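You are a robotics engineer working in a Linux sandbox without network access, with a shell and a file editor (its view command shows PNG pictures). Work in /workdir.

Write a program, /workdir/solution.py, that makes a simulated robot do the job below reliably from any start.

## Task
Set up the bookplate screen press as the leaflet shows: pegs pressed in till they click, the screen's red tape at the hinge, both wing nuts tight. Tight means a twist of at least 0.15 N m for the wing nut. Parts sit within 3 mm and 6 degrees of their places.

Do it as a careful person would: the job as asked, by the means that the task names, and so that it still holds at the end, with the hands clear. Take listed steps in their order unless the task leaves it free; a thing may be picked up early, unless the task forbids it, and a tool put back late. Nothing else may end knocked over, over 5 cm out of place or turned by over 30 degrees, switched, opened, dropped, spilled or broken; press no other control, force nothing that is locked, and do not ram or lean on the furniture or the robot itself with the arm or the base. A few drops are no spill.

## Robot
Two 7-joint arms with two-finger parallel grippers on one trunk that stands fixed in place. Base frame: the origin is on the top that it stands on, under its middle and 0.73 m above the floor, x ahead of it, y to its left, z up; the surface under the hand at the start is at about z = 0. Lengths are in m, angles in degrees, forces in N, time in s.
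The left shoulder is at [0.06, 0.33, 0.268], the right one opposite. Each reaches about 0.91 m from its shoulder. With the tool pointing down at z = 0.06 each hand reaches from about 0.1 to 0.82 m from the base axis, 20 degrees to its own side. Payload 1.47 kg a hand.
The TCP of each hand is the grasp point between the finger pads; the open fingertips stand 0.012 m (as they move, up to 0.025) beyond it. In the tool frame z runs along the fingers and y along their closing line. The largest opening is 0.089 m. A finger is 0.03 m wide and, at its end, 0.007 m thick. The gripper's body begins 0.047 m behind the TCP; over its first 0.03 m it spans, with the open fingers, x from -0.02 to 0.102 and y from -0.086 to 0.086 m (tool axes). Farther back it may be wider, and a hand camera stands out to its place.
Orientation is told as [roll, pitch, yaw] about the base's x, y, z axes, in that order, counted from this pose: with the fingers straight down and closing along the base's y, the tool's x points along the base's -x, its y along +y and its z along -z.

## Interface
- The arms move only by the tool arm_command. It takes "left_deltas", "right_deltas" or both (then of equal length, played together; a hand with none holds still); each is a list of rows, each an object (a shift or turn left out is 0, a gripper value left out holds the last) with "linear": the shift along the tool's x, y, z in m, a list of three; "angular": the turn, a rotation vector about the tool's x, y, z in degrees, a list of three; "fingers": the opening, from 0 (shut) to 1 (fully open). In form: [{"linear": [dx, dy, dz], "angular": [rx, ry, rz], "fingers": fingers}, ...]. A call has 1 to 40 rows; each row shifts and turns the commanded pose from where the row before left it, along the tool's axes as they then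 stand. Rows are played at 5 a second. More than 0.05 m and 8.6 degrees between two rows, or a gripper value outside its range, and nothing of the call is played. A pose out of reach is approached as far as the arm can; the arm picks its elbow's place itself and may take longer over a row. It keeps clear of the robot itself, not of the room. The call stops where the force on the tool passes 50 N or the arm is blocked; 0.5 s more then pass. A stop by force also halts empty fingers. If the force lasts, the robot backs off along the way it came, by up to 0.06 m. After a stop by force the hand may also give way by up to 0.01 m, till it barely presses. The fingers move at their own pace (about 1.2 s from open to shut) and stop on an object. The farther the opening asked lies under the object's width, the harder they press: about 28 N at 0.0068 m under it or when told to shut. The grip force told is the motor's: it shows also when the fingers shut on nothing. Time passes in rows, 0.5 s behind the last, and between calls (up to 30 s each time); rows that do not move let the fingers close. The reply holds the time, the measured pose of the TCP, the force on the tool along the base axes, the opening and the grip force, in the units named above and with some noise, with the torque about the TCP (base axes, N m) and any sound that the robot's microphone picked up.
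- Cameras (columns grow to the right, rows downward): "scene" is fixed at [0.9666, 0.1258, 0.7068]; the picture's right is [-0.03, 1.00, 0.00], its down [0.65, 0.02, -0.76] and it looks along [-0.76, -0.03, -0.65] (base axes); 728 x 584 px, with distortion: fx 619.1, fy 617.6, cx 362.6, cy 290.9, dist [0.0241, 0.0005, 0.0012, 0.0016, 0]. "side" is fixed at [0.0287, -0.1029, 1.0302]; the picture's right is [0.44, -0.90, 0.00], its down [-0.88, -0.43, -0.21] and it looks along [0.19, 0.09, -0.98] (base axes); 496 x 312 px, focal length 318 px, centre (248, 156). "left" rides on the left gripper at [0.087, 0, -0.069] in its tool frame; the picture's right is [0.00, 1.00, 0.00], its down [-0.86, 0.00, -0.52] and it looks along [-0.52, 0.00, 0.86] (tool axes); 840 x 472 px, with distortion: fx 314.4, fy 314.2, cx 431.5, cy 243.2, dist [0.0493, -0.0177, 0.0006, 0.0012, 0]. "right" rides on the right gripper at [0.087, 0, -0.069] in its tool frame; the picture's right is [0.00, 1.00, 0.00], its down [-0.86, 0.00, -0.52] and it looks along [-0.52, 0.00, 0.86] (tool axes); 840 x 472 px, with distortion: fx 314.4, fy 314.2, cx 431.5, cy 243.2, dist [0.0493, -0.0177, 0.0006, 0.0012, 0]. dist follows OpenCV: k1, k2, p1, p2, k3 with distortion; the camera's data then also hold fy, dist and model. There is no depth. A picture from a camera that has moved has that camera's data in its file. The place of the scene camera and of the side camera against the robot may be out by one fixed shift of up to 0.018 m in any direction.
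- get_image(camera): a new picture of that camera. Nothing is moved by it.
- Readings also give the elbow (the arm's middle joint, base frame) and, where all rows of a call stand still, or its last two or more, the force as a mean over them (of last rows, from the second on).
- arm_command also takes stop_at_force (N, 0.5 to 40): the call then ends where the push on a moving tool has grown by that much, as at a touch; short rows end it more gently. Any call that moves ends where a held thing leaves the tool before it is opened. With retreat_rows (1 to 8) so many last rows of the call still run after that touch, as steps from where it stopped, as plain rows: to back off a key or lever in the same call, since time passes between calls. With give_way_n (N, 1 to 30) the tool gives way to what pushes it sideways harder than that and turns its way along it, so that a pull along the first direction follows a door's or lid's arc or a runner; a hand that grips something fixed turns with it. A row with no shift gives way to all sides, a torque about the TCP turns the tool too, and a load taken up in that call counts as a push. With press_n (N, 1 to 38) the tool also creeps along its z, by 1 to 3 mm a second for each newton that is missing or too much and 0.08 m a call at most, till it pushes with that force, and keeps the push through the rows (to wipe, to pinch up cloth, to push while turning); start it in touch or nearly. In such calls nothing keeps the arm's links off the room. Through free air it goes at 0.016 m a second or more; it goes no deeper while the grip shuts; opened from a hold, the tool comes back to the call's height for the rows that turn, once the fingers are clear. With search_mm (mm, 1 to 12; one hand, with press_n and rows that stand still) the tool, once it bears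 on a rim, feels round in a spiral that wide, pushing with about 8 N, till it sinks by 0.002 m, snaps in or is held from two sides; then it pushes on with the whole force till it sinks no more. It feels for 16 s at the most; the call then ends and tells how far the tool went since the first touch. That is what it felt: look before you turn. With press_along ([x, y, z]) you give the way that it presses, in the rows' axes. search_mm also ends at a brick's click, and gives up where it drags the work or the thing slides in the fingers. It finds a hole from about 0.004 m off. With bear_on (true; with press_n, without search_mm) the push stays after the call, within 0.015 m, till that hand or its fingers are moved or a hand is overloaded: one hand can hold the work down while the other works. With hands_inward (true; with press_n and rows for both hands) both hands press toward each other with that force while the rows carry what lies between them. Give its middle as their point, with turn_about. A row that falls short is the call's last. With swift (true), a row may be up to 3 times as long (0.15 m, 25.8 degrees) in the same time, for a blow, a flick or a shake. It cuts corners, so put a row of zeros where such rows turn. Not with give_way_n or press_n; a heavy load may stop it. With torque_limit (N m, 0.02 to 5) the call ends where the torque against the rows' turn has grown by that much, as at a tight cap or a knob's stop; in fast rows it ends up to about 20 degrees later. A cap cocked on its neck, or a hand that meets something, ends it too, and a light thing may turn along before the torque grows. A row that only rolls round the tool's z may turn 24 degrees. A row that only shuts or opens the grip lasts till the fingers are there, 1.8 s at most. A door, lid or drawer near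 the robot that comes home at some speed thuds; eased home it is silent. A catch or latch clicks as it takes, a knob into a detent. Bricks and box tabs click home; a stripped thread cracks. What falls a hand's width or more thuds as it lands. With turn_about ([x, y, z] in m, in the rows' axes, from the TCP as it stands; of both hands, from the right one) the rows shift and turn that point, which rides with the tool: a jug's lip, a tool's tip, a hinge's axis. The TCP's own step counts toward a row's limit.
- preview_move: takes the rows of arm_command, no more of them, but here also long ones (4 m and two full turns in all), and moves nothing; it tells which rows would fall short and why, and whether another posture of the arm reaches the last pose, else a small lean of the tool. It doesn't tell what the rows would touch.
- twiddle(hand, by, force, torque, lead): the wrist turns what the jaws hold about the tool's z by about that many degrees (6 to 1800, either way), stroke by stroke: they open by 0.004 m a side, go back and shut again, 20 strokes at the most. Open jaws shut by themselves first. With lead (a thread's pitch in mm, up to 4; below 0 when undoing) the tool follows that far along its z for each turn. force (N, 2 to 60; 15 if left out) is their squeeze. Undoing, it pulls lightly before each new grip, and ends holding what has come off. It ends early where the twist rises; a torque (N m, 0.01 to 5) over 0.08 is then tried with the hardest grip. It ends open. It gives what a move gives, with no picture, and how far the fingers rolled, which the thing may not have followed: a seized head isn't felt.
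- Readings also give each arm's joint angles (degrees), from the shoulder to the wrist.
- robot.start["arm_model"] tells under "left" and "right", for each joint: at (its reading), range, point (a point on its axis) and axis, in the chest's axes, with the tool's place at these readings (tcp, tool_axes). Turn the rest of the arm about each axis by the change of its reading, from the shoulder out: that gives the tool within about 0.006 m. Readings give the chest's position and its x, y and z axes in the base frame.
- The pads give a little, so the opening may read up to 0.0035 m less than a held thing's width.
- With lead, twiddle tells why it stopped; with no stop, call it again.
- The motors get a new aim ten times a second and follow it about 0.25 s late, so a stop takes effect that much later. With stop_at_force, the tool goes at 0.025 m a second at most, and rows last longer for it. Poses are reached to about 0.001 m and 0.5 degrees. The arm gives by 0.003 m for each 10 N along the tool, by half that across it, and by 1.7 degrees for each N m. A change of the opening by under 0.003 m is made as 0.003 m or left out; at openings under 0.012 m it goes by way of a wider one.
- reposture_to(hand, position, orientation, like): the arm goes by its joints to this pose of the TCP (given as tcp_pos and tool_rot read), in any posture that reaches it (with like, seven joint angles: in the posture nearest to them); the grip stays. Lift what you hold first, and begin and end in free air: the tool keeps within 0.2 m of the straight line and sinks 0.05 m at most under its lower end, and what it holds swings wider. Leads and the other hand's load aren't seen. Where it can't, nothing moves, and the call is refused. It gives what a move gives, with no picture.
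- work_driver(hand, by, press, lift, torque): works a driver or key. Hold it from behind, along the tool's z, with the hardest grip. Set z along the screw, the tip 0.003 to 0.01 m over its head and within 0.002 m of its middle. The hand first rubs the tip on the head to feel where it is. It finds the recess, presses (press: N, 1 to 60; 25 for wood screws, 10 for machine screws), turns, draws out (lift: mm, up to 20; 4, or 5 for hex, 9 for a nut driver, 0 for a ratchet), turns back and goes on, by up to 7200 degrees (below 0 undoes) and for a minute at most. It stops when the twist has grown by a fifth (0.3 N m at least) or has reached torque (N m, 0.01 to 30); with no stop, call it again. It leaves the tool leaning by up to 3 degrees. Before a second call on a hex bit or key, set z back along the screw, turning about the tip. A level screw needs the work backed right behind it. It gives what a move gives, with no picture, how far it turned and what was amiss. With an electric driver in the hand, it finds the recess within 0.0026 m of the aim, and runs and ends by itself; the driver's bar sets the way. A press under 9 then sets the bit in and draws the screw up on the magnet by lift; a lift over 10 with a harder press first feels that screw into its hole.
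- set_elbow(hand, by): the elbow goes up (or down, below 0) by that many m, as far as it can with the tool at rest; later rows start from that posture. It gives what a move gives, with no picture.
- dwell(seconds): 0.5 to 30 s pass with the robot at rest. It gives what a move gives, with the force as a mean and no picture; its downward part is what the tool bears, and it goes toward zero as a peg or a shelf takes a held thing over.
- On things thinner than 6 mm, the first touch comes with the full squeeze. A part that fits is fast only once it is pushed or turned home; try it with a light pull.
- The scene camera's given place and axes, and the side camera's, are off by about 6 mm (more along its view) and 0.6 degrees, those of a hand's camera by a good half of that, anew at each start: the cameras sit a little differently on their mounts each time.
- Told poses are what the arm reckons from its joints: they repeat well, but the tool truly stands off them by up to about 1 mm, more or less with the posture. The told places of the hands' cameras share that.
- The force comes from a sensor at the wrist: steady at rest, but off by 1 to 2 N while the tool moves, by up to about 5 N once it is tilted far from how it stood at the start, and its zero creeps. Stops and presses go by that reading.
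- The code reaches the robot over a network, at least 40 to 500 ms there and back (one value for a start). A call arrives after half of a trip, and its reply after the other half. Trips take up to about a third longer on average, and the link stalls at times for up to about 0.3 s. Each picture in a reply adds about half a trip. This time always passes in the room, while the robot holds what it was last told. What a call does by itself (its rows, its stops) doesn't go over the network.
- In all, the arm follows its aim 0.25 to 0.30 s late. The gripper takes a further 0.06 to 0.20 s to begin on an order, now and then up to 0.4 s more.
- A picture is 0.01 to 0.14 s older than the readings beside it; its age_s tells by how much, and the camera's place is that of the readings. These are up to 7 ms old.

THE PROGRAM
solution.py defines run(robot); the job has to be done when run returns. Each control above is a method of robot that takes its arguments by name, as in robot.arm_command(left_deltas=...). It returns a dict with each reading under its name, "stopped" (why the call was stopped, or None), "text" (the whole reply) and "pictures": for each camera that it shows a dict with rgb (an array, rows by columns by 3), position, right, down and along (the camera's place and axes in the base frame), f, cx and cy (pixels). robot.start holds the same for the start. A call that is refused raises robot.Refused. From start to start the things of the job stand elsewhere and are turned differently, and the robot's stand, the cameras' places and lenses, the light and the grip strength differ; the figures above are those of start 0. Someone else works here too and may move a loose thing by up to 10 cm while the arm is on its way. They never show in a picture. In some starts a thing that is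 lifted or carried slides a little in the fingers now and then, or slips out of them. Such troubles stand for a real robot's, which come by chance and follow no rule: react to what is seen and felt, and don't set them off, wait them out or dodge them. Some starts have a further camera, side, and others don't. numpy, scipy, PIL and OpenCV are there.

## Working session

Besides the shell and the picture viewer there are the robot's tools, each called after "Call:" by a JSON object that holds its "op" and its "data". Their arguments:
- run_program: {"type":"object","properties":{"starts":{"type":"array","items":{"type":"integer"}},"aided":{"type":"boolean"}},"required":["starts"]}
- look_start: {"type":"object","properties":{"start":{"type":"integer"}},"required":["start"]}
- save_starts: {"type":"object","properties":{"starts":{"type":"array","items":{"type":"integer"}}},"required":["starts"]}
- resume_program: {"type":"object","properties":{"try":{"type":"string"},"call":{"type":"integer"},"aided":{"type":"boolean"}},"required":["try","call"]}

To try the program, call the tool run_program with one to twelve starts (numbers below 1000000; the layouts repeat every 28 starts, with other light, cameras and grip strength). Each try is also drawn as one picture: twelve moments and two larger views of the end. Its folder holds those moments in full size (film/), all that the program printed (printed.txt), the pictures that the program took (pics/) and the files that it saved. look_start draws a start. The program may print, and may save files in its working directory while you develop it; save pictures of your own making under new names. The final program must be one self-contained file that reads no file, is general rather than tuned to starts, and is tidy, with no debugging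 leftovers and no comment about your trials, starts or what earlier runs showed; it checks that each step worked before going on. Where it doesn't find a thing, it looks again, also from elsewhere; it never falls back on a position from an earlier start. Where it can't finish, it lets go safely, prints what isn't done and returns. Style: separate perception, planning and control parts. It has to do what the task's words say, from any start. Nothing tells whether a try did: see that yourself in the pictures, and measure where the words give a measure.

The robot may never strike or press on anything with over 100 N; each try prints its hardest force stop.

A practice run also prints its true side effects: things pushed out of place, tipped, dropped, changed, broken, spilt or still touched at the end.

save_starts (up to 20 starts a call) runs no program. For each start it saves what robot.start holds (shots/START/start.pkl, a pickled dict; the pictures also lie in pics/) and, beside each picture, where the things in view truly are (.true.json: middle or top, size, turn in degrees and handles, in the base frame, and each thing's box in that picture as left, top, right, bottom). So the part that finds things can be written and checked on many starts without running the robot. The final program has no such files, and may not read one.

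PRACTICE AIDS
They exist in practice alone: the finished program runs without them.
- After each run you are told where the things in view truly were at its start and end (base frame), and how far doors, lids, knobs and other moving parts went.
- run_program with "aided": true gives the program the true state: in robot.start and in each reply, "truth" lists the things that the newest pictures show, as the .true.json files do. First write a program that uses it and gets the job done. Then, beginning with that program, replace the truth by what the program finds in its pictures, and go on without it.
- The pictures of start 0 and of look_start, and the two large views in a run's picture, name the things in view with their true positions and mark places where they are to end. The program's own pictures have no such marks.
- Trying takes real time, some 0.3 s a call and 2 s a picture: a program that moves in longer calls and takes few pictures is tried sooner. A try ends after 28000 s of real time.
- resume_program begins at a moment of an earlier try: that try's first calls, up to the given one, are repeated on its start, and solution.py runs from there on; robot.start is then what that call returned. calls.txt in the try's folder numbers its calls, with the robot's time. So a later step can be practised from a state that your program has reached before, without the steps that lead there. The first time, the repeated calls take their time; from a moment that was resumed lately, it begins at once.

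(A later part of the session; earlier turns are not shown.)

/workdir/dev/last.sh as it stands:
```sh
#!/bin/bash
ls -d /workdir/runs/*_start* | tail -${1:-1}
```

```bash
cd /workdir; cat src/32_choice.py; cat src/90_run.py
```

```text
STAND_OFF = 45 * MM
LIFT = 16 * MM
HOVER = 10 * MM
HANDOVER_GAP = 9 * MM
DEAREST = 3.0


def raised(pose, height):
    return shift(z=height) @ pose


def backed(tool, distance):
    return tool @ shift(z=-distance)


def way_out(tool):
    """The poses through which a part is lifted: straight up, then back along the fingers."""
    return [raised(tool, LIFT), backed(raised(tool, LIFT), STAND_OFF - LIFT)]


def load_skin(load):
    """Points on a held part, in the tool frame."""
    shape = load.kind.shape
    dabs = [dabs[:, 0] for dabs in shape.dabs.values()]
    return transform(load.pose, np.vstack([shape.corners, *dabs]))


def all_round(kind, choices):
    """Some grasps in each of the turns that leave a kind of thing looking the same."""
    return [replace(grasp, tips=twin @ grasp.tips) for grasp in choices for twin in kind.twins]


def from_above(tool):
    """Whether the fingers point down well enough, and close level enough, to work on a table."""
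    return tool[2, 2] < -0.45 and abs(tool[2, 1]) < 0.3


def nominal_load(kind, grasp):
    return Load(kind, invert(grasp.tool), grasp.width)


def seating_tools(load, seat):
    """The tool poses with which a held part sits in a seat."""
    return [seat @ twin @ invert(load.pose) for twin in load.kind.twins]


def nearest(poses, pose):
    """Of some poses, the one that is turned least from another."""
    return max(poses, key=lambda other: np.trace(other[:3, :3].T @ pose[:3, :3]))


@dataclass
class Plan:
    """A tool pose that was chosen for one arm.

    A pick also has its grasp, and tells whether the other hand is to take the thing over and
    whether there is room to draw it back along the fingers.
    """
    side: str
    tool: np.ndarray
    joints: np.ndarray
    opening: float
    cost: float
    grasp: Grasp = None
    passed_on: bool = False
    draws_back: bool = True


def cheapest_of(plans):
    return min(filter(None, plans), key=lambda plan: plan.cost, default=None)


class Planner:
    """Chooses tool poses for one arm: easy to reach and with room round the hand.

    Poses near the shunned ones, which have failed before, count as dearer.
    """

    def __init__(self, side, kinematics, blocks, shunned=()):
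        self.side, self.kinematics, self.shunned = side, kinematics, shunned
        self.for_links, self.for_load = Obstacles(blocks), Obstacles(blocks + kinematics.column())
        self.for_hand = Obstacles(self.for_load.blocks + kinematics.keep_out())
        self.mast = Obstacles(MAST)

    def crowding(self, way, joints, opening):
        """Zero where the arm has plenty of room along some poses, infinite where it has none.

        The joints are those of the first and the last pose.
        """
        fingers, body = hand_skin(opening)
        if any(self.for_hand.clearance(transform(pose, fingers), enough=2 * MM) < 0.8 * MM
               for pose in way):
            return np.inf
        links = self.kinematics.link_spheres(joints)
        room = min(self.for_links.clearance(links, Kinematics.LINK_RADIUS + 10 * MM),
                   *[self.for_hand.clearance(transform(pose, body)) for pose in way])
        if room < 4 * MM:
            return np.inf
        beside = self.for_hand.clearance(transform(raised(way[0], 5 * MM), fingers), enough=7 * MM)
        berth = min(self.mast.clearance(transform(way[0], body), enough=65 * MM) - 20 * MM,
                    self.mast.clearance(links, Kinematics.LINK_RADIUS))
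        return (max(0, 1 - beside / (7 * MM)) + max(0, 1 - room / (25 * MM))
                + 0.7 * np.clip((45 * MM - berth) / (15 * MM), 0, 1))

    def cheapest(self, ways, openings, costs=0.0, limit=np.inf, allowed=lambda tool, grasp: True,
                 choices=None):
        """The best of some ways, each a list of poses of which the first is the goal, or None.

        Of a way's openings the first is the best; the others are for lack of room. The choices
        are the grasps that belong to the ways.
        """
        if not len(ways):
            return None
        ways, openings = np.array(ways), np.minimum(MAX_OPENING, openings).round(3)
        openings = np.broadcast_to(openings, (len(ways), openings.shape[-1]))
        joints, reached = self.kinematics.solve(ways[:, 0])
        ends, also_reached = self.kinematics.solve(ways[:, -1], joints)
        strains = np.maximum(self.kinematics.strain(joints), self.kinematics.strain(ends))
        costs = np.where(reached & also_reached & (strains < 1), costs + 1.5 * strains, np.inf)
        for failed in self.shunned:
            costs += [2 * close(way[0], failed, 20 * MM, 12) for way in ways]
        best = None
        for k in np.argsort(costs):
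            if costs[k] >= limit:
                break
            tool, grasp = ways[k, 0], choices and choices[k]
            for rank, opening in enumerate(openings[k] if allowed(tool, grasp) else ()):
                cost = (costs[k] + 0.3 * rank ** 2
                        + self.crowding(ways[k], [joints[k], ends[k]], opening))
                if cost < limit:
                    best, limit = Plan(self.side, tool, joints[k], opening, cost, grasp), cost
                if cost < costs[k] + 0.4:
                    break
        return best

    def sight(self, target, distance, yaw, lean):
        """A pose from which the camera has a free view of a point, if possible the one asked."""
        def unhidden(tool, _):
            eye = transform(tool, CAMERA_SEAT)
            points = level_grid(target + (0, 0, 10 * MM), 12 * MM, 12 * MM).reshape(-1, 3)
            return not any(block.hides(points, eye).any() and block.distance(target) > 8 * MM
                           for block in self.for_load.blocks)

        swerves = list(itertools.product(range(-160, 181, 20), (0, -15, 15, 30)))
        ways = [[sight_pose(target, distance, yaw + round_by, lean + lean_by)]
                for round_by, lean_by in swerves]
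        return self.cheapest(ways, [MAX_OPENING], np.abs(swerves).sum(1) / 150, allowed=unhidden)

    def pick(self, thing, choices, limit=np.inf, near=None):
        """The best way to apply one of some grasps to a thing, if need be near a tool pose."""
        def has_room(tool, stage):
            lifted = points + (way_out(tool)[stage] - tool)[:3, 3]
            return self.for_load.clearance(lifted, enough=4 * MM) > needed

        def takes_it_alone(tool, grasp):
            widths = (grasp.width + np.arange(0, grasp.slack + MM, 10 * MM)).round(3)
            swept = transform(raised(tool, 2.5 * MM), np.vstack([hand_skin(width)[0]
                                                                 for width in widths]))
            return self.for_hand.clearance(swept, enough=2 * MM) > 0.8 * MM and has_room(tool, 0)

        pose, points = thing.level_pose, load_skin(thing)
        beside = self.for_load.clearance(points + 4 * MM * UP, enough=4 * MM)
        needed = np.clip(beside - 0.7 * MM, -2 * MM, 3 * MM)
        choices = [grasp for grasp in choices if from_above(tool := pose @ grasp.tool)
                   and (near is None or close(tool, near, 12 * MM, 12))]
        ways = [[backed(tool, STAND_OFF * share) for share in (0, 0.4, 1)] + way_out(tool)
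                for tool in (pose @ grasp.tool for grasp in choices)]
        openings = [grasp.width + grasp.slack + np.array([14, 7, 4]) * MM for grasp in choices]
        plan = self.cheapest(ways, openings, np.array([grasp.cost for grasp in choices]), limit,
                             takes_it_alone, choices)
        return plan and replace(plan, draws_back=has_room(plan.tool, 1))

    def put(self, load, seat):
        """The best way to set a held part into a seat."""
        ways = [[raised(tool, (load.kind.rims[0] + HOVER) * share) for share in (0, 0.5, 1)]
                for tool in seating_tools(load, seat)]
        return self.cheapest(ways, load.width + np.array([8, 4]) * MM)

    def set_down(self, load, like, places, costs):
        """The best way to lay a held part on one of some places, the same way up as in a pose."""
        shape = load.kind.shape
        rest = shift(*-transform(like, shape.middle)[:2],
                     -transform(like, shape.corners)[:, 2].min()) @ like
        tool = rest @ invert(load.pose)
        lowest = transform(tool, np.vstack(finger_boxes(load.width + 7 * MM))).min(0)[2]
        tools = [shift(*place) @ turn("z", yaw) @ raised(tool, max(MM, 1.5 * MM - lowest))
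                 for place in places for yaw in range(0, 360, 30)]
        return self.cheapest([[tool, *way_out(tool)] for tool in tools],
                             load.width + np.array([14, 7]) * MM, np.repeat(costs, 12))

    def screw(self, nut):
        """The tool pose halfway through a stroke of half a turn on a nut; the camera faces out."""
        away = nut[:3, 3] - self.kinematics.base
        tool = (shift(*nut[:3, 3]) @ turn("z", 180 + np.degrees(np.arctan2(away[1], away[0])))
                @ NUT_GRIP.tool)
        way = [tool @ turn("z", angle) for angle in (0, -45, 45, -90, 90)]
        return self.cheapest([way], [WING_ROOM])


def hands_fit(giver_opening, taker, taker_opening):
    """The room between two hands at a handover; taker is one tool's pose in the other's frame."""
    giver = Obstacles([Block.around(np.eye(4), corners)
                       for corners in finger_boxes(giver_opening) + HAND_BOXES])
    fingers, body = hand_skin(taker_opening)
    return min(min(giver.clearance(transform(backed(taker, back), fingers)),
                   giver.clearance(transform(backed(taker, back), body)) - 8 * MM)
               for back in (0, 15 * MM, STAND_OFF))


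def plan_handover(giver, taker, load, seat):
    """Plans for two arms by which a held part passes to a grasp that can seat it, or None."""
    options = []
    for grasp in (grasp for grasp in load.kind.puts if slant(grasp.tips) < 20):
        put = taker.put(nominal_load(load.kind, grasp), seat)
        for twin in load.kind.twins if put else ():
            other = load.pose @ twin @ grasp.tool
            if np.abs(other[:3, 1]).max() > 0.992:
                room = hands_fit(load.width + HANDOVER_GAP, other, grasp.width + HANDOVER_GAP)
                blind = other[2, 0] < -0.5
                if room > MM:
                    options.append((put.cost + grasp.cost + blind - min(room / (10 * MM), 0.5),
                                    other, grasp))
    best, least = None, np.inf
    for cost, other, grasp in sorted(options, key=lambda option: option[0])[:4]:
        give, take = meeting(giver, taker, load, other, grasp)
        if give and (total := cost + give.cost + take.cost) < least:
            best, least = (give, replace(take, grasp=grasp, cost=total)), total
    return best


def meeting(giver, taker, load, other, grasp):
    """Where two hands best meet, both slanting down, with the taker at a pose on the giver."""
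    across = np.array([0, 0, 1]) - other[:3, 2]
    up = -np.array([0, 0, 1]) - other[:3, 2]
    up = up if np.linalg.norm(up) > 0.3 else np.array([1.0, 0, 0])
    axes = np.array([across, np.cross(up, across), np.cross(across, np.cross(up, across))])
    frame = rigid((axes / np.linalg.norm(axes, axis=1, keepdims=True)).T,
                  transform(load.pose, load.kind.shape.middle))
    toward = 90 * np.sign(taker.kinematics.base[1])
    tools = np.array([shift(x, y, z) @ turn("z", toward + yaw) @ turn("x", roll) @ invert(frame)
                      for x in (0.2, 0.26, 0.32) for y in (-0.08, 0, 0.08) for z in (0.11, 0.15)
                      for yaw in (-50, -25, 0, 25, 50) for roll in (-25, 0, 25)])
    costs = tools[:, 2, 3]
    for planner, poses in ((giver, tools), (taker, tools @ other)):
        joints, reached = planner.kinematics.solve(poses)
        costs = costs + np.where(reached, planner.kinematics.strain(joints), np.inf)
    best, least = (None, None), 2.5
    for tool in tools[np.argsort(costs)[:40]]:
        plans = [planner.cheapest([[pose, backed(pose, 2 * STAND_OFF)]],
                                  [width + HANDOVER_GAP], limit=min(least, 1.5))
                 for planner, pose, width in ((giver, tool, load.width),
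                                              (taker, tool @ other, grasp.width))]
        if all(plans) and (cost := sum(plan.cost for plan in plans)) < least:
            best, least = plans, cost
        if least < 0.4:
            break
    return best


def plan_fetch(planners, thing, seat):
    """The pick with which a thing can be brought to a seat, by one hand if possible, or None."""
    kind, best, least = thing.kind, None, DEAREST
    for grasp in sorted(kind.puts, key=lambda grasp: grasp.cost):
        for planner in planners:
            pick = planner.pick(thing, all_round(kind, [grasp]), least)
            put = pick and planner.put(nominal_load(kind, grasp), seat)
            if put and pick.cost + put.cost < least:
                best, least = pick, pick.cost + put.cost
    if best:
        return best
    for grasp in kind.takes:
        for planner, other in (planners, planners[::-1]):
            pick = planner.pick(thing, all_round(kind, [grasp]), least)
            passing = pick and plan_handover(planner, other, nominal_load(kind, grasp), seat)
            if passing and pick.cost + passing[1].cost < least:
                best, least = replace(pick, passed_on=True), pick.cost + passing[1].cost
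    return best


def snug(grasp, shape):
    """A grasp centred on and sized to the piece of a shape between its pads, or None."""
    points = transform(invert(grasp.tips), np.vstack([shape.points, shape.corners]))
    points = points[(np.abs(points[:, 0]) < PAD_HALF_WIDTH + 2 * MM) & (points[:, 2] < 2 * MM)]
    if not len(points) or np.ptp(points, axis=0).min() < 6 * MM:
        return None
    askew = np.radians(np.arange(-40, 41, 10))
    width = np.ptp(points[:, :2] @ [np.sin(askew), np.cos(askew)], axis=0).min()
    low, high = points[:, 1].min(), points[:, 1].max()
    return Grasp(grasp.tips @ shift(y=(low + high) / 2), width, grasp.cost, high - low - width + MM)


def loose_grasps(thing):
    """Grasps from all round that will do for moving a thing, though they may turn it a little."""
    shape, pose, rough = thing.kind.shape, thing.level_pose, []
    corners = transform(pose, shape.corners)
    heights = np.maximum(corners[:, 2].min() + 1.3 * MM, corners[:, 2].max() - np.r_[30, 20] * MM)
    _, sides, along = cv2.minAreaRect(np.float32(corners[:, :2] / MM))
    along += 90 * (sides[1] > sides[0])
    end = np.clip(max(sides) / 2 - 8, 0, 18)
    leans = LEANS + (-37, 37, -45, 45, -60, 60)
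    for height, skew in itertools.product(heights[:1 + (np.ptp(heights) > 4 * MM)],
                                          range(-90, 90, 15)):
        base = shift(*thing.middle[:2], height) @ turn("z", along + skew)
        span = np.ptp(transform(invert(base), corners)[:, 1]) / MM
        places = [(0, leans), (10, [0]), (15, [0])]
        places += [(end, leans), (1.6 * end, LEANS)] if end and not skew else []
        for offset, its_leans in places:
            cost = span / min(sides) - 1 + offset / min(30, max(sides)) + (height > heights[0]) / 2
            for place in {-offset, offset}:
                rough += grasps(invert(pose) @ base @ at(place), span, its_leans, BOTH_WAYS, cost)
    return [grasp for grasp in filter(None, (snug(grasp, shape) for grasp in rough))
            if grasp.width + grasp.slack < MAX_OPENING - 6 * MM]


def rightings(thing):
    """The turns that tip a thing toward upright if none of its grasps suits the way it lies."""
    kind, pose = thing.kind, thing.level_pose
    if any(from_above(tool := pose @ grasp.tool) and slant(tool) < 40
           for grasp in all_round(kind, [*kind.puts, *kind.takes])):
        return [np.eye(4)]
    upside_down = pose[2, 2] < -0.7
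    axis = pose[:3, 0] * (1, 1, 0) if upside_down else np.cross(pose[:3, 2], UP)
    tip = min(np.arccos(pose[2, 2]), np.radians(75)) * axis / np.linalg.norm(axis)
    return [nudge(np.r_[0, 0, 0, way * tip])
            for way in ((1, -1) if upside_down or kind is SPACER else (1,))]


def easiest(turns, tool):
    """Of some turns, the one that leaves a tool pointing down best."""
    return min(turns, key=lambda tip: (tip @ tool)[2, 2])


def plan_shift(planners, thing):
    """The best pick with which a thing can be moved to another place on the table, or None.

    Grasps with which it can be righted on the way come first.
    """
    turns, pose, choices = rightings(thing), thing.level_pose, []
    for grasp in [*all_round(thing.kind, thing.kind.puts), *loose_grasps(thing)]:
        tipped = easiest(turns, pose @ grasp.tool) @ pose
        tool = tipped @ grasp.tool
        room = (transform(tool, np.vstack(HAND_BOXES))[:, 2].min()
                - transform(tipped, thing.kind.shape.corners)[:, 2].min())
        effort = (slant(tool) / 50) ** 2 if from_above(tool) and room > 5 * MM else 4
        choices.append(replace(grasp, cost=grasp.cost + effort))
    return cheapest_of(planner.pick(thing, choices) for planner in planners)


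def free_places(planners, bench, kind, shun):
    """Roomy places on the table within easy reach of both arms, away from a point, with costs."""
    grid, blocks = bench.grid, bench.blocks() + bench.walls
    blocks += [block for planner in planners for block in planner.kinematics.column()]
    room = np.min([block.distance(grid + (0, 0, height)) for block in blocks
                   for height in (5 * MM, 90 * MM)], axis=0)
    room = np.minimum(room, bench.inset(grid)) - kind.shape.radius
    reaches = np.array([np.linalg.norm((grid - planner.kinematics.base)[:, :2], axis=1)
                        for planner in planners])
    costs = (2 * np.maximum(0, 1 - room / (55 * MM)) + 10 * np.maximum(0, 0.27 - reaches.min(0))
             + 2 * np.maximum(0, reaches.max(0) - 0.6) + 3 * np.maximum(0, reaches.min(0) - 0.5))
    away = np.linalg.norm((grid - shun)[:, :2], axis=1) - kind.shape.radius
    fit = (room > 12 * MM) & (away > 40 * MM)
    order = np.flatnonzero(fit)[np.argsort(costs[fit])][:30]
    return grid[order], costs[order]


def probe_offsets(radius):
    """Small shifts round a middle, the middle first, with which to feel for a hole."""
    angles = np.radians([0, 180, 60, 240, 120, 300])
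    return [np.zeros(2), *(radius * np.c_[np.cos(angles), np.sin(angles)])]


def run(robot):
    job = Job(robot)
    steps = list(job.steps())
    while steps and job.attempt(*steps[0]):
        steps.pop(0)
    job.finish()
    print("Not done: " + ", ".join(name for name, _ in steps) if steps else "The press is set up.")
```

```bash
cd /workdir; cat src/22_fit.py; cat src/12_parts.py
```

```text
class Sketch:
    """How a shape at some pose would look in a view, given the blocks that may hide it."""

    def __init__(self, view, shape, pose, others=()):
        self.view, self.shape, self.pose, self.others = view, shape, pose, others
        self.eye = transform(invert(pose), view.eye)
        drawn = shape.outline(self.eye)
        self.drawn = drawn[self._shown(shape.points[drawn])]
        self.points = transform(pose, shape.points[self.drawn])
        self.pixels = view.project(self.points)
        ahead = view.project(self.points + MM * shape.tangents[self.drawn] @ pose[:3, :3].T)
        along = ahead - self.pixels
        lengths = np.linalg.norm(along, axis=1) + 1e-9
        self.along = along / lengths[:, None]
        self.across = self.along[:, ::-1] * (1, -1)
        self.weights = lengths / lengths.max(initial=1e-9)
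        self.share = len(self.drawn) / max(1, len(drawn))

    def _shown(self, points):
        return self.view.shows(transform(self.pose, points), self.others)

    def _moved(self, points, shifts):
        """Pixels of some points, for each of several small shifts."""
        pixels = self.view.project(points + np.vstack([np.zeros(3), MM * np.eye(3)])[:, None])
        return pixels[0] + np.tensordot(shifts / MM, pixels[1:] - pixels[0], 1)

    def strokes(self):
        """The mask of the pixels along the outline."""
        ends = self.shape.tangents[self.drawn] @ self.pose[:3, :3].T * 3 * MM
        lines = self.view.project(np.stack([self.points - ends, self.points + ends], 1))
        return cv2.polylines(np.zeros(self.view.rgb.shape[:2], np.uint8), np.int32(lines * 8),
                             False, 1, thickness=5, shift=3)

    def edge_match(self, shifts=np.zeros((1, 3)), edges=None):
        """For each shift of the shape, how well its outline lies on edges of the picture."""
        if not len(self.points):
            return np.zeros(len(shifts))
        x, y = self.across.T
        wanted = np.c_[x * x - y * y, 2 * x * y] * (self.weights / self.weights.sum())[:, None]
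        found = look_up(self.view.edges if edges is None else edges,
                        self._moved(self.points, shifts))
        return found.reshape(len(shifts), -1) @ wanted.ravel()

    def paint_match(self, shifts=np.zeros((1, 3))):
        """For each shift of the shape, the share of its surface that has the right colour."""
        total, count = np.zeros(len(shifts)), 0
        for paint, dabs in self.shape.dabs.items():
            dabs = dabs[~self.shape.hides(dabs[:, 0], self.eye)]
            points, normals = dabs[self._shown(dabs[:, 0])].transpose(1, 0, 2)
            if len(points):
                facing = np.clip(3 * normals @ self.eye / np.linalg.norm(self.eye), 0.01, 1)
                pixels = self._moved(transform(self.pose, points), shifts)
                total += look_up(self.view.paints[paint], pixels) @ facing / facing.sum() ** 0.5
                count += facing.sum() ** 0.5
        return total / max(1, count)

    def grey_around(self):
        """The share of a grey shape's close surroundings that is just as grey."""
        view, greys = self.view, GREYS.intersection(self.shape.dabs)
        if not greys or not len(self.points):
            return 0.0
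        step = self.across * 3 * MM * view.focus[0] / np.linalg.norm(self.eye - self.shape.middle)
        pixels = np.vstack([self.pixels + step, self.pixels - step])
        behind = transform(invert(self.pose), view.eye + view.rays(pixels))
        beside = ~self.shape.hides(behind, self.eye) * look_up(view.free, pixels[None])[0]
        grey = np.max([look_up(view.paints[paint], pixels[None])[0] for paint in greys], axis=0)
        return float(grey @ beside / max(1, beside.sum()))

    def edge_offsets(self, reach):
        """How far across the outline the picture's edge lies at each point, and how clear it is."""
        ticks = np.arange(-np.ceil(4 * reach) - 2, np.ceil(4 * reach) + 3) / 2
        lines = self.pixels[:, None] + self.across[:, None] * ticks[:, None]
        tones = sum(look_up(self.view.tones, lines + side * self.along[:, None])
                    for side in (-1, 0, 1)) / 3
        slopes, ticks = np.linalg.norm(tones[:, 2:] - tones[:, :-2], axis=2), ticks[1:-1]
        before, at, after, ticks = slopes[:, :-2], slopes[:, 1:-1], slopes[:, 2:], ticks[1:-1]
        clear = at ** 2 / (at ** 2 + EDGE_STEP ** 2) * ((at >= before) & (at > after))
        best = (clear * at ** 0.3 * np.exp(-0.5 * (ticks / reach) ** 2)).argmax(1)
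        before, at, after, clear = (rows[np.arange(len(best)), best]
                                    for rows in (before, at, after, clear))
        fraction = (after - before) / np.maximum(8 * at - 4 * (before + after), 1e-6)
        return ticks[best] + fraction, clear

    def equations(self, tries, reach):
        """How each of some poses moves the outline's points, how they should move, and weights."""
        points = self.shape.points[self.drawn]
        moved = self.view.project([transform(pose, points) for pose in tries])
        offsets, clear = self.edge_offsets(reach)
        return (((moved - self.pixels) * self.across).sum(2).T, offsets,
                clear * self.weights * min(2, 150 / len(offsets)))


@dataclass
class Fit:
    """A pose of a shape with how well it agrees with the pictures.

    edge:   the match of its outline
    paint:  the share of its surface that has the right colour
    stray:  the share of its surroundings that could be taken for its surface
    share:  the share of it that shows
    """
    pose: np.ndarray
    edge: float
    paint: float
    stray: float
    share: float

    @property
    def score(self):
        """Ranks the poses of one thing."""
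        return (self.edge + 0.5 * self.paint) * min(1.0, 0.5 + self.share)

    @property
    def merit(self):
        """Ranks the places where a thing may be."""
        return (self.score - min(self.stray, 0.3)) * min(1.0, self.share + 0.2)

    @property
    def clarity(self):
        """The match of the outline, with credit for a colour that stands out."""
        return self.edge + 0.3 * max(0, self.paint - self.stray - 0.4)

    def convinces(self, kind, expected=False):
        """Whether a thing of that kind is there; colour counts for less where it is expected."""
        return (self.clarity > kind.clarity and self.paint > (0.05 if expected else 0.3)
                and self.share > 0.4)


class Fitter:
    """Fits a shape that is somewhere near a pose to some views, with blocks that may hide it."""

    def __init__(self, shape, near, views, blocks=(), span=10 * MM):
        self.shape, self.views, self.span = shape, views, span
        self.middle = transform(near, shape.middle)
        self.hiders = []
        for view in views:
            line = np.linspace(self.middle, view.eye, 30)
            self.hiders.append([block for block in [*blocks, *view.robot]
                                if block.distance(line).min() < shape.radius + span + 10 * MM])

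    def sketches(self, pose):
        return [Sketch(view, self.shape, pose, hiders)
                for view, hiders in zip(self.views, self.hiders)]

    def judge(self, pose):
        sketches = self.sketches(pose)
        shares = np.array([sketch.share for sketch in sketches]) + 1e-9
        matches = [(sketch.edge_match()[0], sketch.paint_match()[0], sketch.grey_around())
                   for sketch in sketches]
        return Fit(pose, *np.average(matches, axis=0, weights=shares), shares.max())

    def refine(self, pose, spreads, axes=np.eye(3), reach=3.0):
        """Moves the shape till its outline lies on the edges that are within reach (pixels).

        The spreads tell how far it may shift (mm) along and turn (degrees) about the given axes.
        """
        frame = rigid(axes, transform(pose, self.shape.middle))
        units = np.array(spreads) * np.repeat([MM, np.radians(1)], 3)
        inside, values = invert(frame) @ pose, np.zeros(6)
        for reach in np.geomspace(reach, 0.9, 6):
            pose, *tries = [frame @ nudge((values + 0.01 * step) * units) @ inside
                            for step in np.vstack([np.zeros(6), np.eye(6)])]
            rows = [sketch.equations(tries, reach) for sketch in self.sketches(pose)
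                    if len(sketch.points) > 5]
            if not rows:
                break
            moves, offsets, weights = map(np.concatenate, zip(*rows))
            slopes, step = moves / 0.01, np.zeros(6)
            for scale in (reach, 0.6 * reach, 0.4 * reach, 0.4 * reach):
                trust = weights / (1 + ((offsets - slopes @ step) / scale) ** 2)
                step = np.linalg.solve(slopes.T * trust @ slopes + np.eye(6),
                                       slopes.T * trust @ offsets - values)
            values += step
        return self.judge(frame @ nudge(values * units) @ inside)

    def loosen(self, fit, margin):
        """A fit in which the shape may lean any way, if that matches better by a margin."""
        free = self.refine(fit.pose, (5, 5, 5, 10, 10, 10), reach=4 + self.shape.radius / (15 * MM))
        return max(fit, replace(free, edge=free.edge - margin), key=lambda fit: fit.score)

    def search(self, guesses, spreads, axes=np.eye(3), keep=4):
        """The best fit among some poses, each of which may be off by the span along two axes."""
        blur = max(1 * MM, 0.05 * self.shape.radius)
        shifts = level_grid(np.zeros(3), self.span, max(blur, self.span / 12))
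        shifts = shifts.reshape(-1, 3) @ axes.T
        widths = [blur * view.focus[0] / np.linalg.norm(view.eye - self.middle)
                  for view in self.views]
        fields = [cv2.GaussianBlur(view.edges, (0, 0), width)
                  for view, width in zip(self.views, widths)]
        ranked = []
        for pose in guesses:
            sketches = self.sketches(pose)
            scores = sum(sketch.share * (sketch.edge_match(shifts, edges)
                                         + 0.5 * sketch.paint_match(shifts))
                         for sketch, edges in zip(sketches, fields))
            scores /= sum(sketch.share for sketch in sketches) + 0.05
            ranked.append((scores.max(), shift(*shifts[scores.argmax()]) @ pose))
        starts = []
        for _, pose in sorted(ranked, key=lambda entry: -entry[0]):
            if len(starts) < keep and not any(close(pose, other, 10 * MM, 24) for other in starts):
                starts.append(pose)
        return max((self.refine(pose, spreads, axes, max(3, *widths)) for pose in starts),
                   key=lambda fit: fit.score)


# ---- The loose things

@dataclass(eq=False)
class Grasp:
    """A way to hold a part: the frame between the fingertips in the part's frame.

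    The slack is what a part that lies askew between the fingers adds to its width.
    """
    tips: np.ndarray
    width: float
    cost: float = 0.0
    slack: float = 0.0

    @property
    def tool(self):
        return self.tips @ shift(z=-finger_reach(self.width))


def grasps(base, width, leans=(0,), yaws=(0,), cost=0.0, slack=0.0):
    """The grasps at one place; base lies between the fingertips with its z toward the hand.

    A leaning pad keeps its lower corner level with the base and close to it.
    """
    found = []
    for yaw, lean in itertools.product(yaws, leans):
        corner = min(PAD_HALF_WIDTH, 2.5 * MM / np.tan(np.radians(abs(lean) + 1e-6)))
        tips = (base @ turn("z", yaw) @ shift(x=np.sign(lean) * corner) @ turn("y", lean)
                @ shift(x=-np.sign(lean) * PAD_HALF_WIDTH) @ DOWN)
        found.append(Grasp(tips, width * MM, cost + abs(lean) / 50, slack * MM))
    return found


@dataclass(eq=False)
class Kind:
    """A kind of loose thing.

    paint:    the colour by which it is looked for
    rests:    its poses at rest over the table's origin
    tip:      how far it is tipped where it has fallen across a step
    period:   the least turn about its z that leaves it looking the same
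    spreads:  how far it may lie off a guessed pose, along (mm) and about (degrees) each axis
    clarity:  the least match of its outline that is believed
    seats:    its places on the press, in the board's frame
    rims:     heights above a seat at which it catches if it is off to one side, the top one first
    play:     the height above a seat at which a light push leaves it
    puts:     grasps with which it can be set into a seat
    takes:    further grasps, which call for the other hand to take it over
    """
    name: str
    shape: Shape
    paint: str
    rests: list
    tip: float = 0.0
    period: float = 360
    spreads: tuple = (5, 5, 0.5, 0.5, 0.5, 8)
    clarity: float = 0.5
    seats: list = ()
    rims: tuple = ()
    play: float = 0.0
    puts: list = ()
    takes: list = ()

    @property
    def twins(self):
        """The turns that leave it looking the same."""
        return [turn("z", yaw) for yaw in np.arange(0, 360, self.period)]

    @property
    def tipped_rests(self):
        poses = [turn(axis, angle) @ rest
                 for rest in self.rests for axis in "xy" for angle in (-self.tip, self.tip)]
        return [shift(z=-transform(pose, self.shape.corners)[:, 2].min()) @ pose for pose in poses]

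    @property
    def entry(self):
        """The height above a seat under which it has surely gone in."""
        return max(self.play + 2.8 * MM, min(self.rims[-1] - 2.5 * MM, 6 * MM))


def at(x=0.0, y=0.0, z=0.0):
    return shift(x * MM, y * MM, z * MM)


ROUND = 15
LEANS = (0, -15, 15, -30, 30)
BOTH_WAYS = (0, 180)
ON_ITS_SIDE = turn("x", 90)
UPSIDE_DOWN = turn("x", 180)
FROM_THE_SIDE = invert(ON_ITS_SIDE)


def bevelled(radius, height):
    return turned((radius - 0.7, 0), (radius, 0.7), (radius, height - 0.7), (radius - 0.7, height))


def peg(paint, radius, height, holes):
    """A peg's frame lies on its axis under its head."""
    shape = Shape(1.5, (paint, bevelled(radius, height)),
                  (None, drum(2.5, (-9.6, 0), sides=12)))
    shank = FROM_THE_SIDE @ turn("z", 90) @ at(x=17, z=-5)
    return Kind(f"{paint} peg", shape, paint, period=ROUND,
                rests=[at(z=14), at(z=radius) @ ON_ITS_SIDE, at(z=height) @ UPSIDE_DOWN],
                seats=[shift(*hole) for hole in holes], rims=(10 * MM,), play=4 * MM,
                puts=grasps(at(z=5), 2 * radius, LEANS),
                takes=grasps(shank, 6, yaws=BOTH_WAYS) + grasps(at(z=-2) @ UPSIDE_DOWN, 6))


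def wing(side):
    contour = [(5, 0.6), (9.4, 1.8), (18, 10.4), (18.1, 18.5), (12, 19.4), (5, 11.6)]
    return np.array([(side * x, y, z) for x, z in contour for y in (-1.5, 1.5)]) * MM


YELLOW_PEG = peg("yellow", 7, 13, YELLOW_HOLES)
BLACK_PEG = peg("black", 8, 14, BLACK_HOLES)
PEGS = YELLOW_PEG, BLACK_PEG
PLATEN = Kind(
    "platen", Shape(3, ("teal", box((-29, 29), (-46, 46), (0.3, 11.7))),
                    (None, spot(3.35, 11.7, (0, 36))), (None, spot(3.35, 11.7, (0, -36)))),
    "teal", [at()], period=180, seats=[at(-122, 0, 20)], rims=(13 * MM, 6 * MM),
    puts=grasps(at(z=2), 58, LEANS, [90]))
SCREEN = Kind(
    "screen", Shape(5, ("pine", box((55, 75), (-85, 85), (0.3, 19.7))),
                    ("pine", box((-75, -55), (-85, 85), (0.3, 19.7))),
                    ("pine", box((-55, 55), (65, 85), (0.3, 19.7))),
                    ("pine", box((-55, 55), (-85, -65), (0.3, 19.7))),
                    ("blue", box((-55, 55), (-65, 65), (0, 0.5))),
                    ("red", box((55, 72.8), (-22, 22), (19.7, 20)))),
    "blue", [at()], seats=[at(-122.6, 0, 34)], rims=(9 * MM,),
    puts=[grasp for bar in (at(0, 75, 4), at(0, -75, 4), at(-65, 0, 4) @ turn("z", 90))
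          for grasp in grasps(bar, 20, LEANS, BOTH_WAYS)])
JAW = Kind(
    "jaw", Shape(2, ("red", box((-31.8, 21.8), (-11.9, 11.9), (0.2, 7.8))),
                 ("red", box((14.2, 21.8), (-11.9, 11.9), (-19.8, 0.2))), (None, spot(3.5, 7.8))),
    "red", [at(z=12.8) @ turn("y", -23), at(z=26), at(z=12) @ ON_ITS_SIDE,
            at(z=12) @ FROM_THE_SIDE, at(z=8) @ UPSIDE_DOWN],
    tip=25, spreads=(5, 5, 2, 4, 4, 8), seats=[shift(*stud) @ at(z=54) for stud in STUDS],
    rims=(30 * MM, 7 * MM), puts=grasps(at(z=2), 24, LEANS, BOTH_WAYS))
SPACER = Kind(
    "spacer", Shape(1.5, ("white", drum(8.1, (0.75, 8.25))), (None, spot(3.25, 8.25)),
                    (None, spot(3.25, 0.7))),
    "white", [at(), at(z=8) @ ON_ITS_SIDE], period=ROUND, clarity=0.62,
    seats=[shift(*stud) @ at(z=62) for stud in STUDS], rims=(22 * MM,),
    puts=grasps(at(z=1.4), 16, LEANS))
NUT = Kind(
    "wing nut", Shape(1.5, ("steel", drum(6.8, (0.2, 10.8))), ("steel", wing(1)),
                      ("steel", wing(-1)), (None, spot(3.2, 10.8))),
    "steel", [at(), at(z=19.5) @ UPSIDE_DOWN,
              *(at(z=7) @ ON_ITS_SIDE @ turn("z", roll) for roll in (0, -18, 18))],
    period=180, clarity=0.4,
    seats=[shift(*stud) @ at(z=71) for stud in STUDS], rims=(13 * MM,), play=6.7 * MM,
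    puts=grasps(at(z=2), 14, LEANS) + grasps(at(z=2), 14, yaws=(-14, 14), cost=0.3),
    takes=grasps(FROM_THE_SIDE @ turn("z", 90) @ at(x=-8, z=-6.7), 36, yaws=BOTH_WAYS))
NUT_GRIP, = grasps(at(z=3), 14)
WING_ROOM = 46 * MM
THREAD_LEAD = 1.2 * MM
SQUEEGEE = Kind(
    "squeegee", Shape(3, ("beech", np.vstack([box((-44.8, 44.8), (-8, 8), (22, 49.5)),
                                              box((-42, 42), (-5.2, 5.2), [52])])),
                      ("orange", box((-44.8, 44.8), (-2.9, 2.9), (0, 22)))),
    "orange", [at(), at(z=8) @ ON_ITS_SIDE], period=180, spreads=(5, 5, 1.5, 3, 3, 8), clarity=0.45,
    tip=18, seats=[shift(*SLOT)], rims=(12 * MM,),
    puts=[grasp for x in (0, -12, 12, -25, 25)
          for grasp in grasps(at(x, 0, 36), 16, LEANS, cost=abs(x) / 60)],
    takes=[grasp for x in (-32, 32)
           for grasp in grasps(FROM_THE_SIDE @ at(x, -26, -5.5), 52, yaws=BOTH_WAYS)])
RACK = Kind("peg rack", Shape(5, ("pine", box((-90, 48), (-57, 29), (0, 14))),
                              ("pine", box((52, 90), (-54, 58), (0, 5))),
                              ("pine", box((61, 83), (-50, 54), (5, 21)))),
            "pine", [at()], clarity=0.55)
JAW_REST = Kind("jaw rest", Shape(5, ("pine", box((-62, 62), (-30, 30), (0, 6))),
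                                  ("pine", box((-62, 62), (-30, -10), (6, 26)))),
                "pine", [at()], clarity=0.6)


@dataclass(eq=False)
class Load:
    """A thing in a hand: its pose in the tool frame and the opening at which it is held.

    The rest is a pose in which it can be let go of.
    """
    kind: Kind
    pose: np.ndarray
    width: float
    rest: np.ndarray = None


STEPS = [YELLOW_PEG, BLACK_PEG, PLATEN, SCREEN, JAW, SPACER, NUT, SQUEEGEE]
```

```bash
cd /workdir; cat dev/t_atop.py; cat dev/lib3.py; cat dev/t_atop0.py
```

```text
exec(open('/workdir/dev/lib3.py').read())
C=pickle.load(open('/workdir/dev/atop.pkl','rb')); cur=None; part=int(sys.argv[1]); sel=[int(a) for a in sys.argv[2:]] or [j for j,a in enumerate(C) if len(a[5])>=6 and a[3][2]>0.02]
for j in sel[part::2]:
    d,k,n,c,tilt,idx=C[j]; job=restore(d,k-1); b=job.bench; P=Pics(d,job); kind=KINDS[n]
    b.loose=[t for t in b.loose if t.kind is not kind]; base=list(b.loose); b.lose(kind,c); out=f'{j} z{c[2]*1e3:.0f} t{tilt}:'
    b.SEARCH_ORDER=[kind]
    for i in idx[1:5]:
        v=P[i]; b.loose=list(base); b.measure_board([v]) if i==idx[1] else 0; t=time.time(); b.discover([v]); T=[t for t in b.known(kind) if np.linalg.norm(t.middle-c)<0.06]
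        if not T: out+=' | none'; continue
        th=min(T,key=lambda t:np.linalg.norm(t.middle-c))
        out+=f' | e{np.linalg.norm(th.middle-c)*1e3:.0f} t{slant(th.pose)-tilt:.0f} {th.score:.2f}'
    print(out,flush=True)
exec(open('/workdir/dev/lib2.py').read())
import subprocess,time
exec(open('/workdir/dev/spy.py').read())
def last(): return '/workdir/'+subprocess.check_output('/workdir/dev/last.sh').decode().strip().replace('/workdir/','')
class FakeRobot:
    Refused=KeyError
    def __init__(s,st): s.start=st
def restore(d,k):
    st=pickle.load(open(f'{d}/state{k}.pkl','rb')); job=Job(FakeRobot({**start(int(d.split('start')[-1])%28),**st['start']})); load_state(job,st); return job
class Pics:
    def __init__(s,d,job): s.d=d; s.log=[p for f in sorted(glob.glob(d+'/log*.pkl')) for p in pickle.load(open(f,'rb'))]; s.job=job
    def __getitem__(s,i):
        p=dict(s.log[i]); h=p['hand']; r=p['read']; p['rgb']=cv2.imdecode(p.pop('png'),1); H=s.job.rig.hands[h]; O=s.job.rig.other(H); H.reply=O.reply=r
        v=View(p,H.pose,H.opening,H.camera,O.blocks()+H.kinematics.column()); v.read=r; v.tag=p['tag']; v.side=h; v.truth=p.get('truth'); v.n=p['n']; return v
def near(b,x,y): return min(b.loose,key=lambda t:np.hypot(t.middle[0]*1e3-x,t.middle[1]*1e3-y))
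exec(open('/workdir/dev/lib3.py').read())
import os
KEY={'jaw':'clamp','wing nut':'wing','yellow peg':'yellow','black peg':'black'}
names=['finding the press and its parts']+[f"{k.name} {n}" if len(k.seats)>1 else k.name for k in STEPS for n in range(1,len(k.seats)+1)]
out=[]
for d in sorted(glob.glob('/workdir/runs/0[34][0-9]_*')):
    if d.split('/')[-1][:3]<'044' or not glob.glob(d+'/log*.pkl'): continue
    log=[p for f in sorted(glob.glob(d+'/log*.pkl')) for p in pickle.load(open(f,'rb'))]; C={}
    for i,p in enumerate(log):
        if p['tag'] not in names[1:]: continue
        k=names.index(p['tag']); kind=KINDS[p['tag'].rstrip(' 123')]
        if not os.path.exists(f'{d}/state{k-1}.pkl') or max(p['read']['left_finger_force'],p['read']['right_finger_force'])>5: continue
        st=pickle.load(open(f'{d}/state{k-1}.pkl','rb'))
        for t in p['truth'] or []:
            c=np.array(t['centre'])
            if KEY.get(kind.name,kind.name) in t['name'] and 'board' not in t['name'] and kind is JAW and (c[2]>0.021 or c[0]>st['board'][0,3]):
                if min(np.linalg.norm((transform(st['board']@s,kind.shape.middle)-c)[:2]) for s in kind.seats)<0.004: continue
                C.setdefault((k,kind.name,tuple((c*250).round())),[]).append((i,c,t.get('tilt')))
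    for (k,n,_),v in C.items(): out.append((d,k,n,v[0][1],v[0][2],[a[0] for a in v])); print(d[14:],k,n,(v[0][1]*1e3).round(),v[0][2],len(v))
pickle.dump(out,open('/workdir/dev/atop.pkl','wb'))
```

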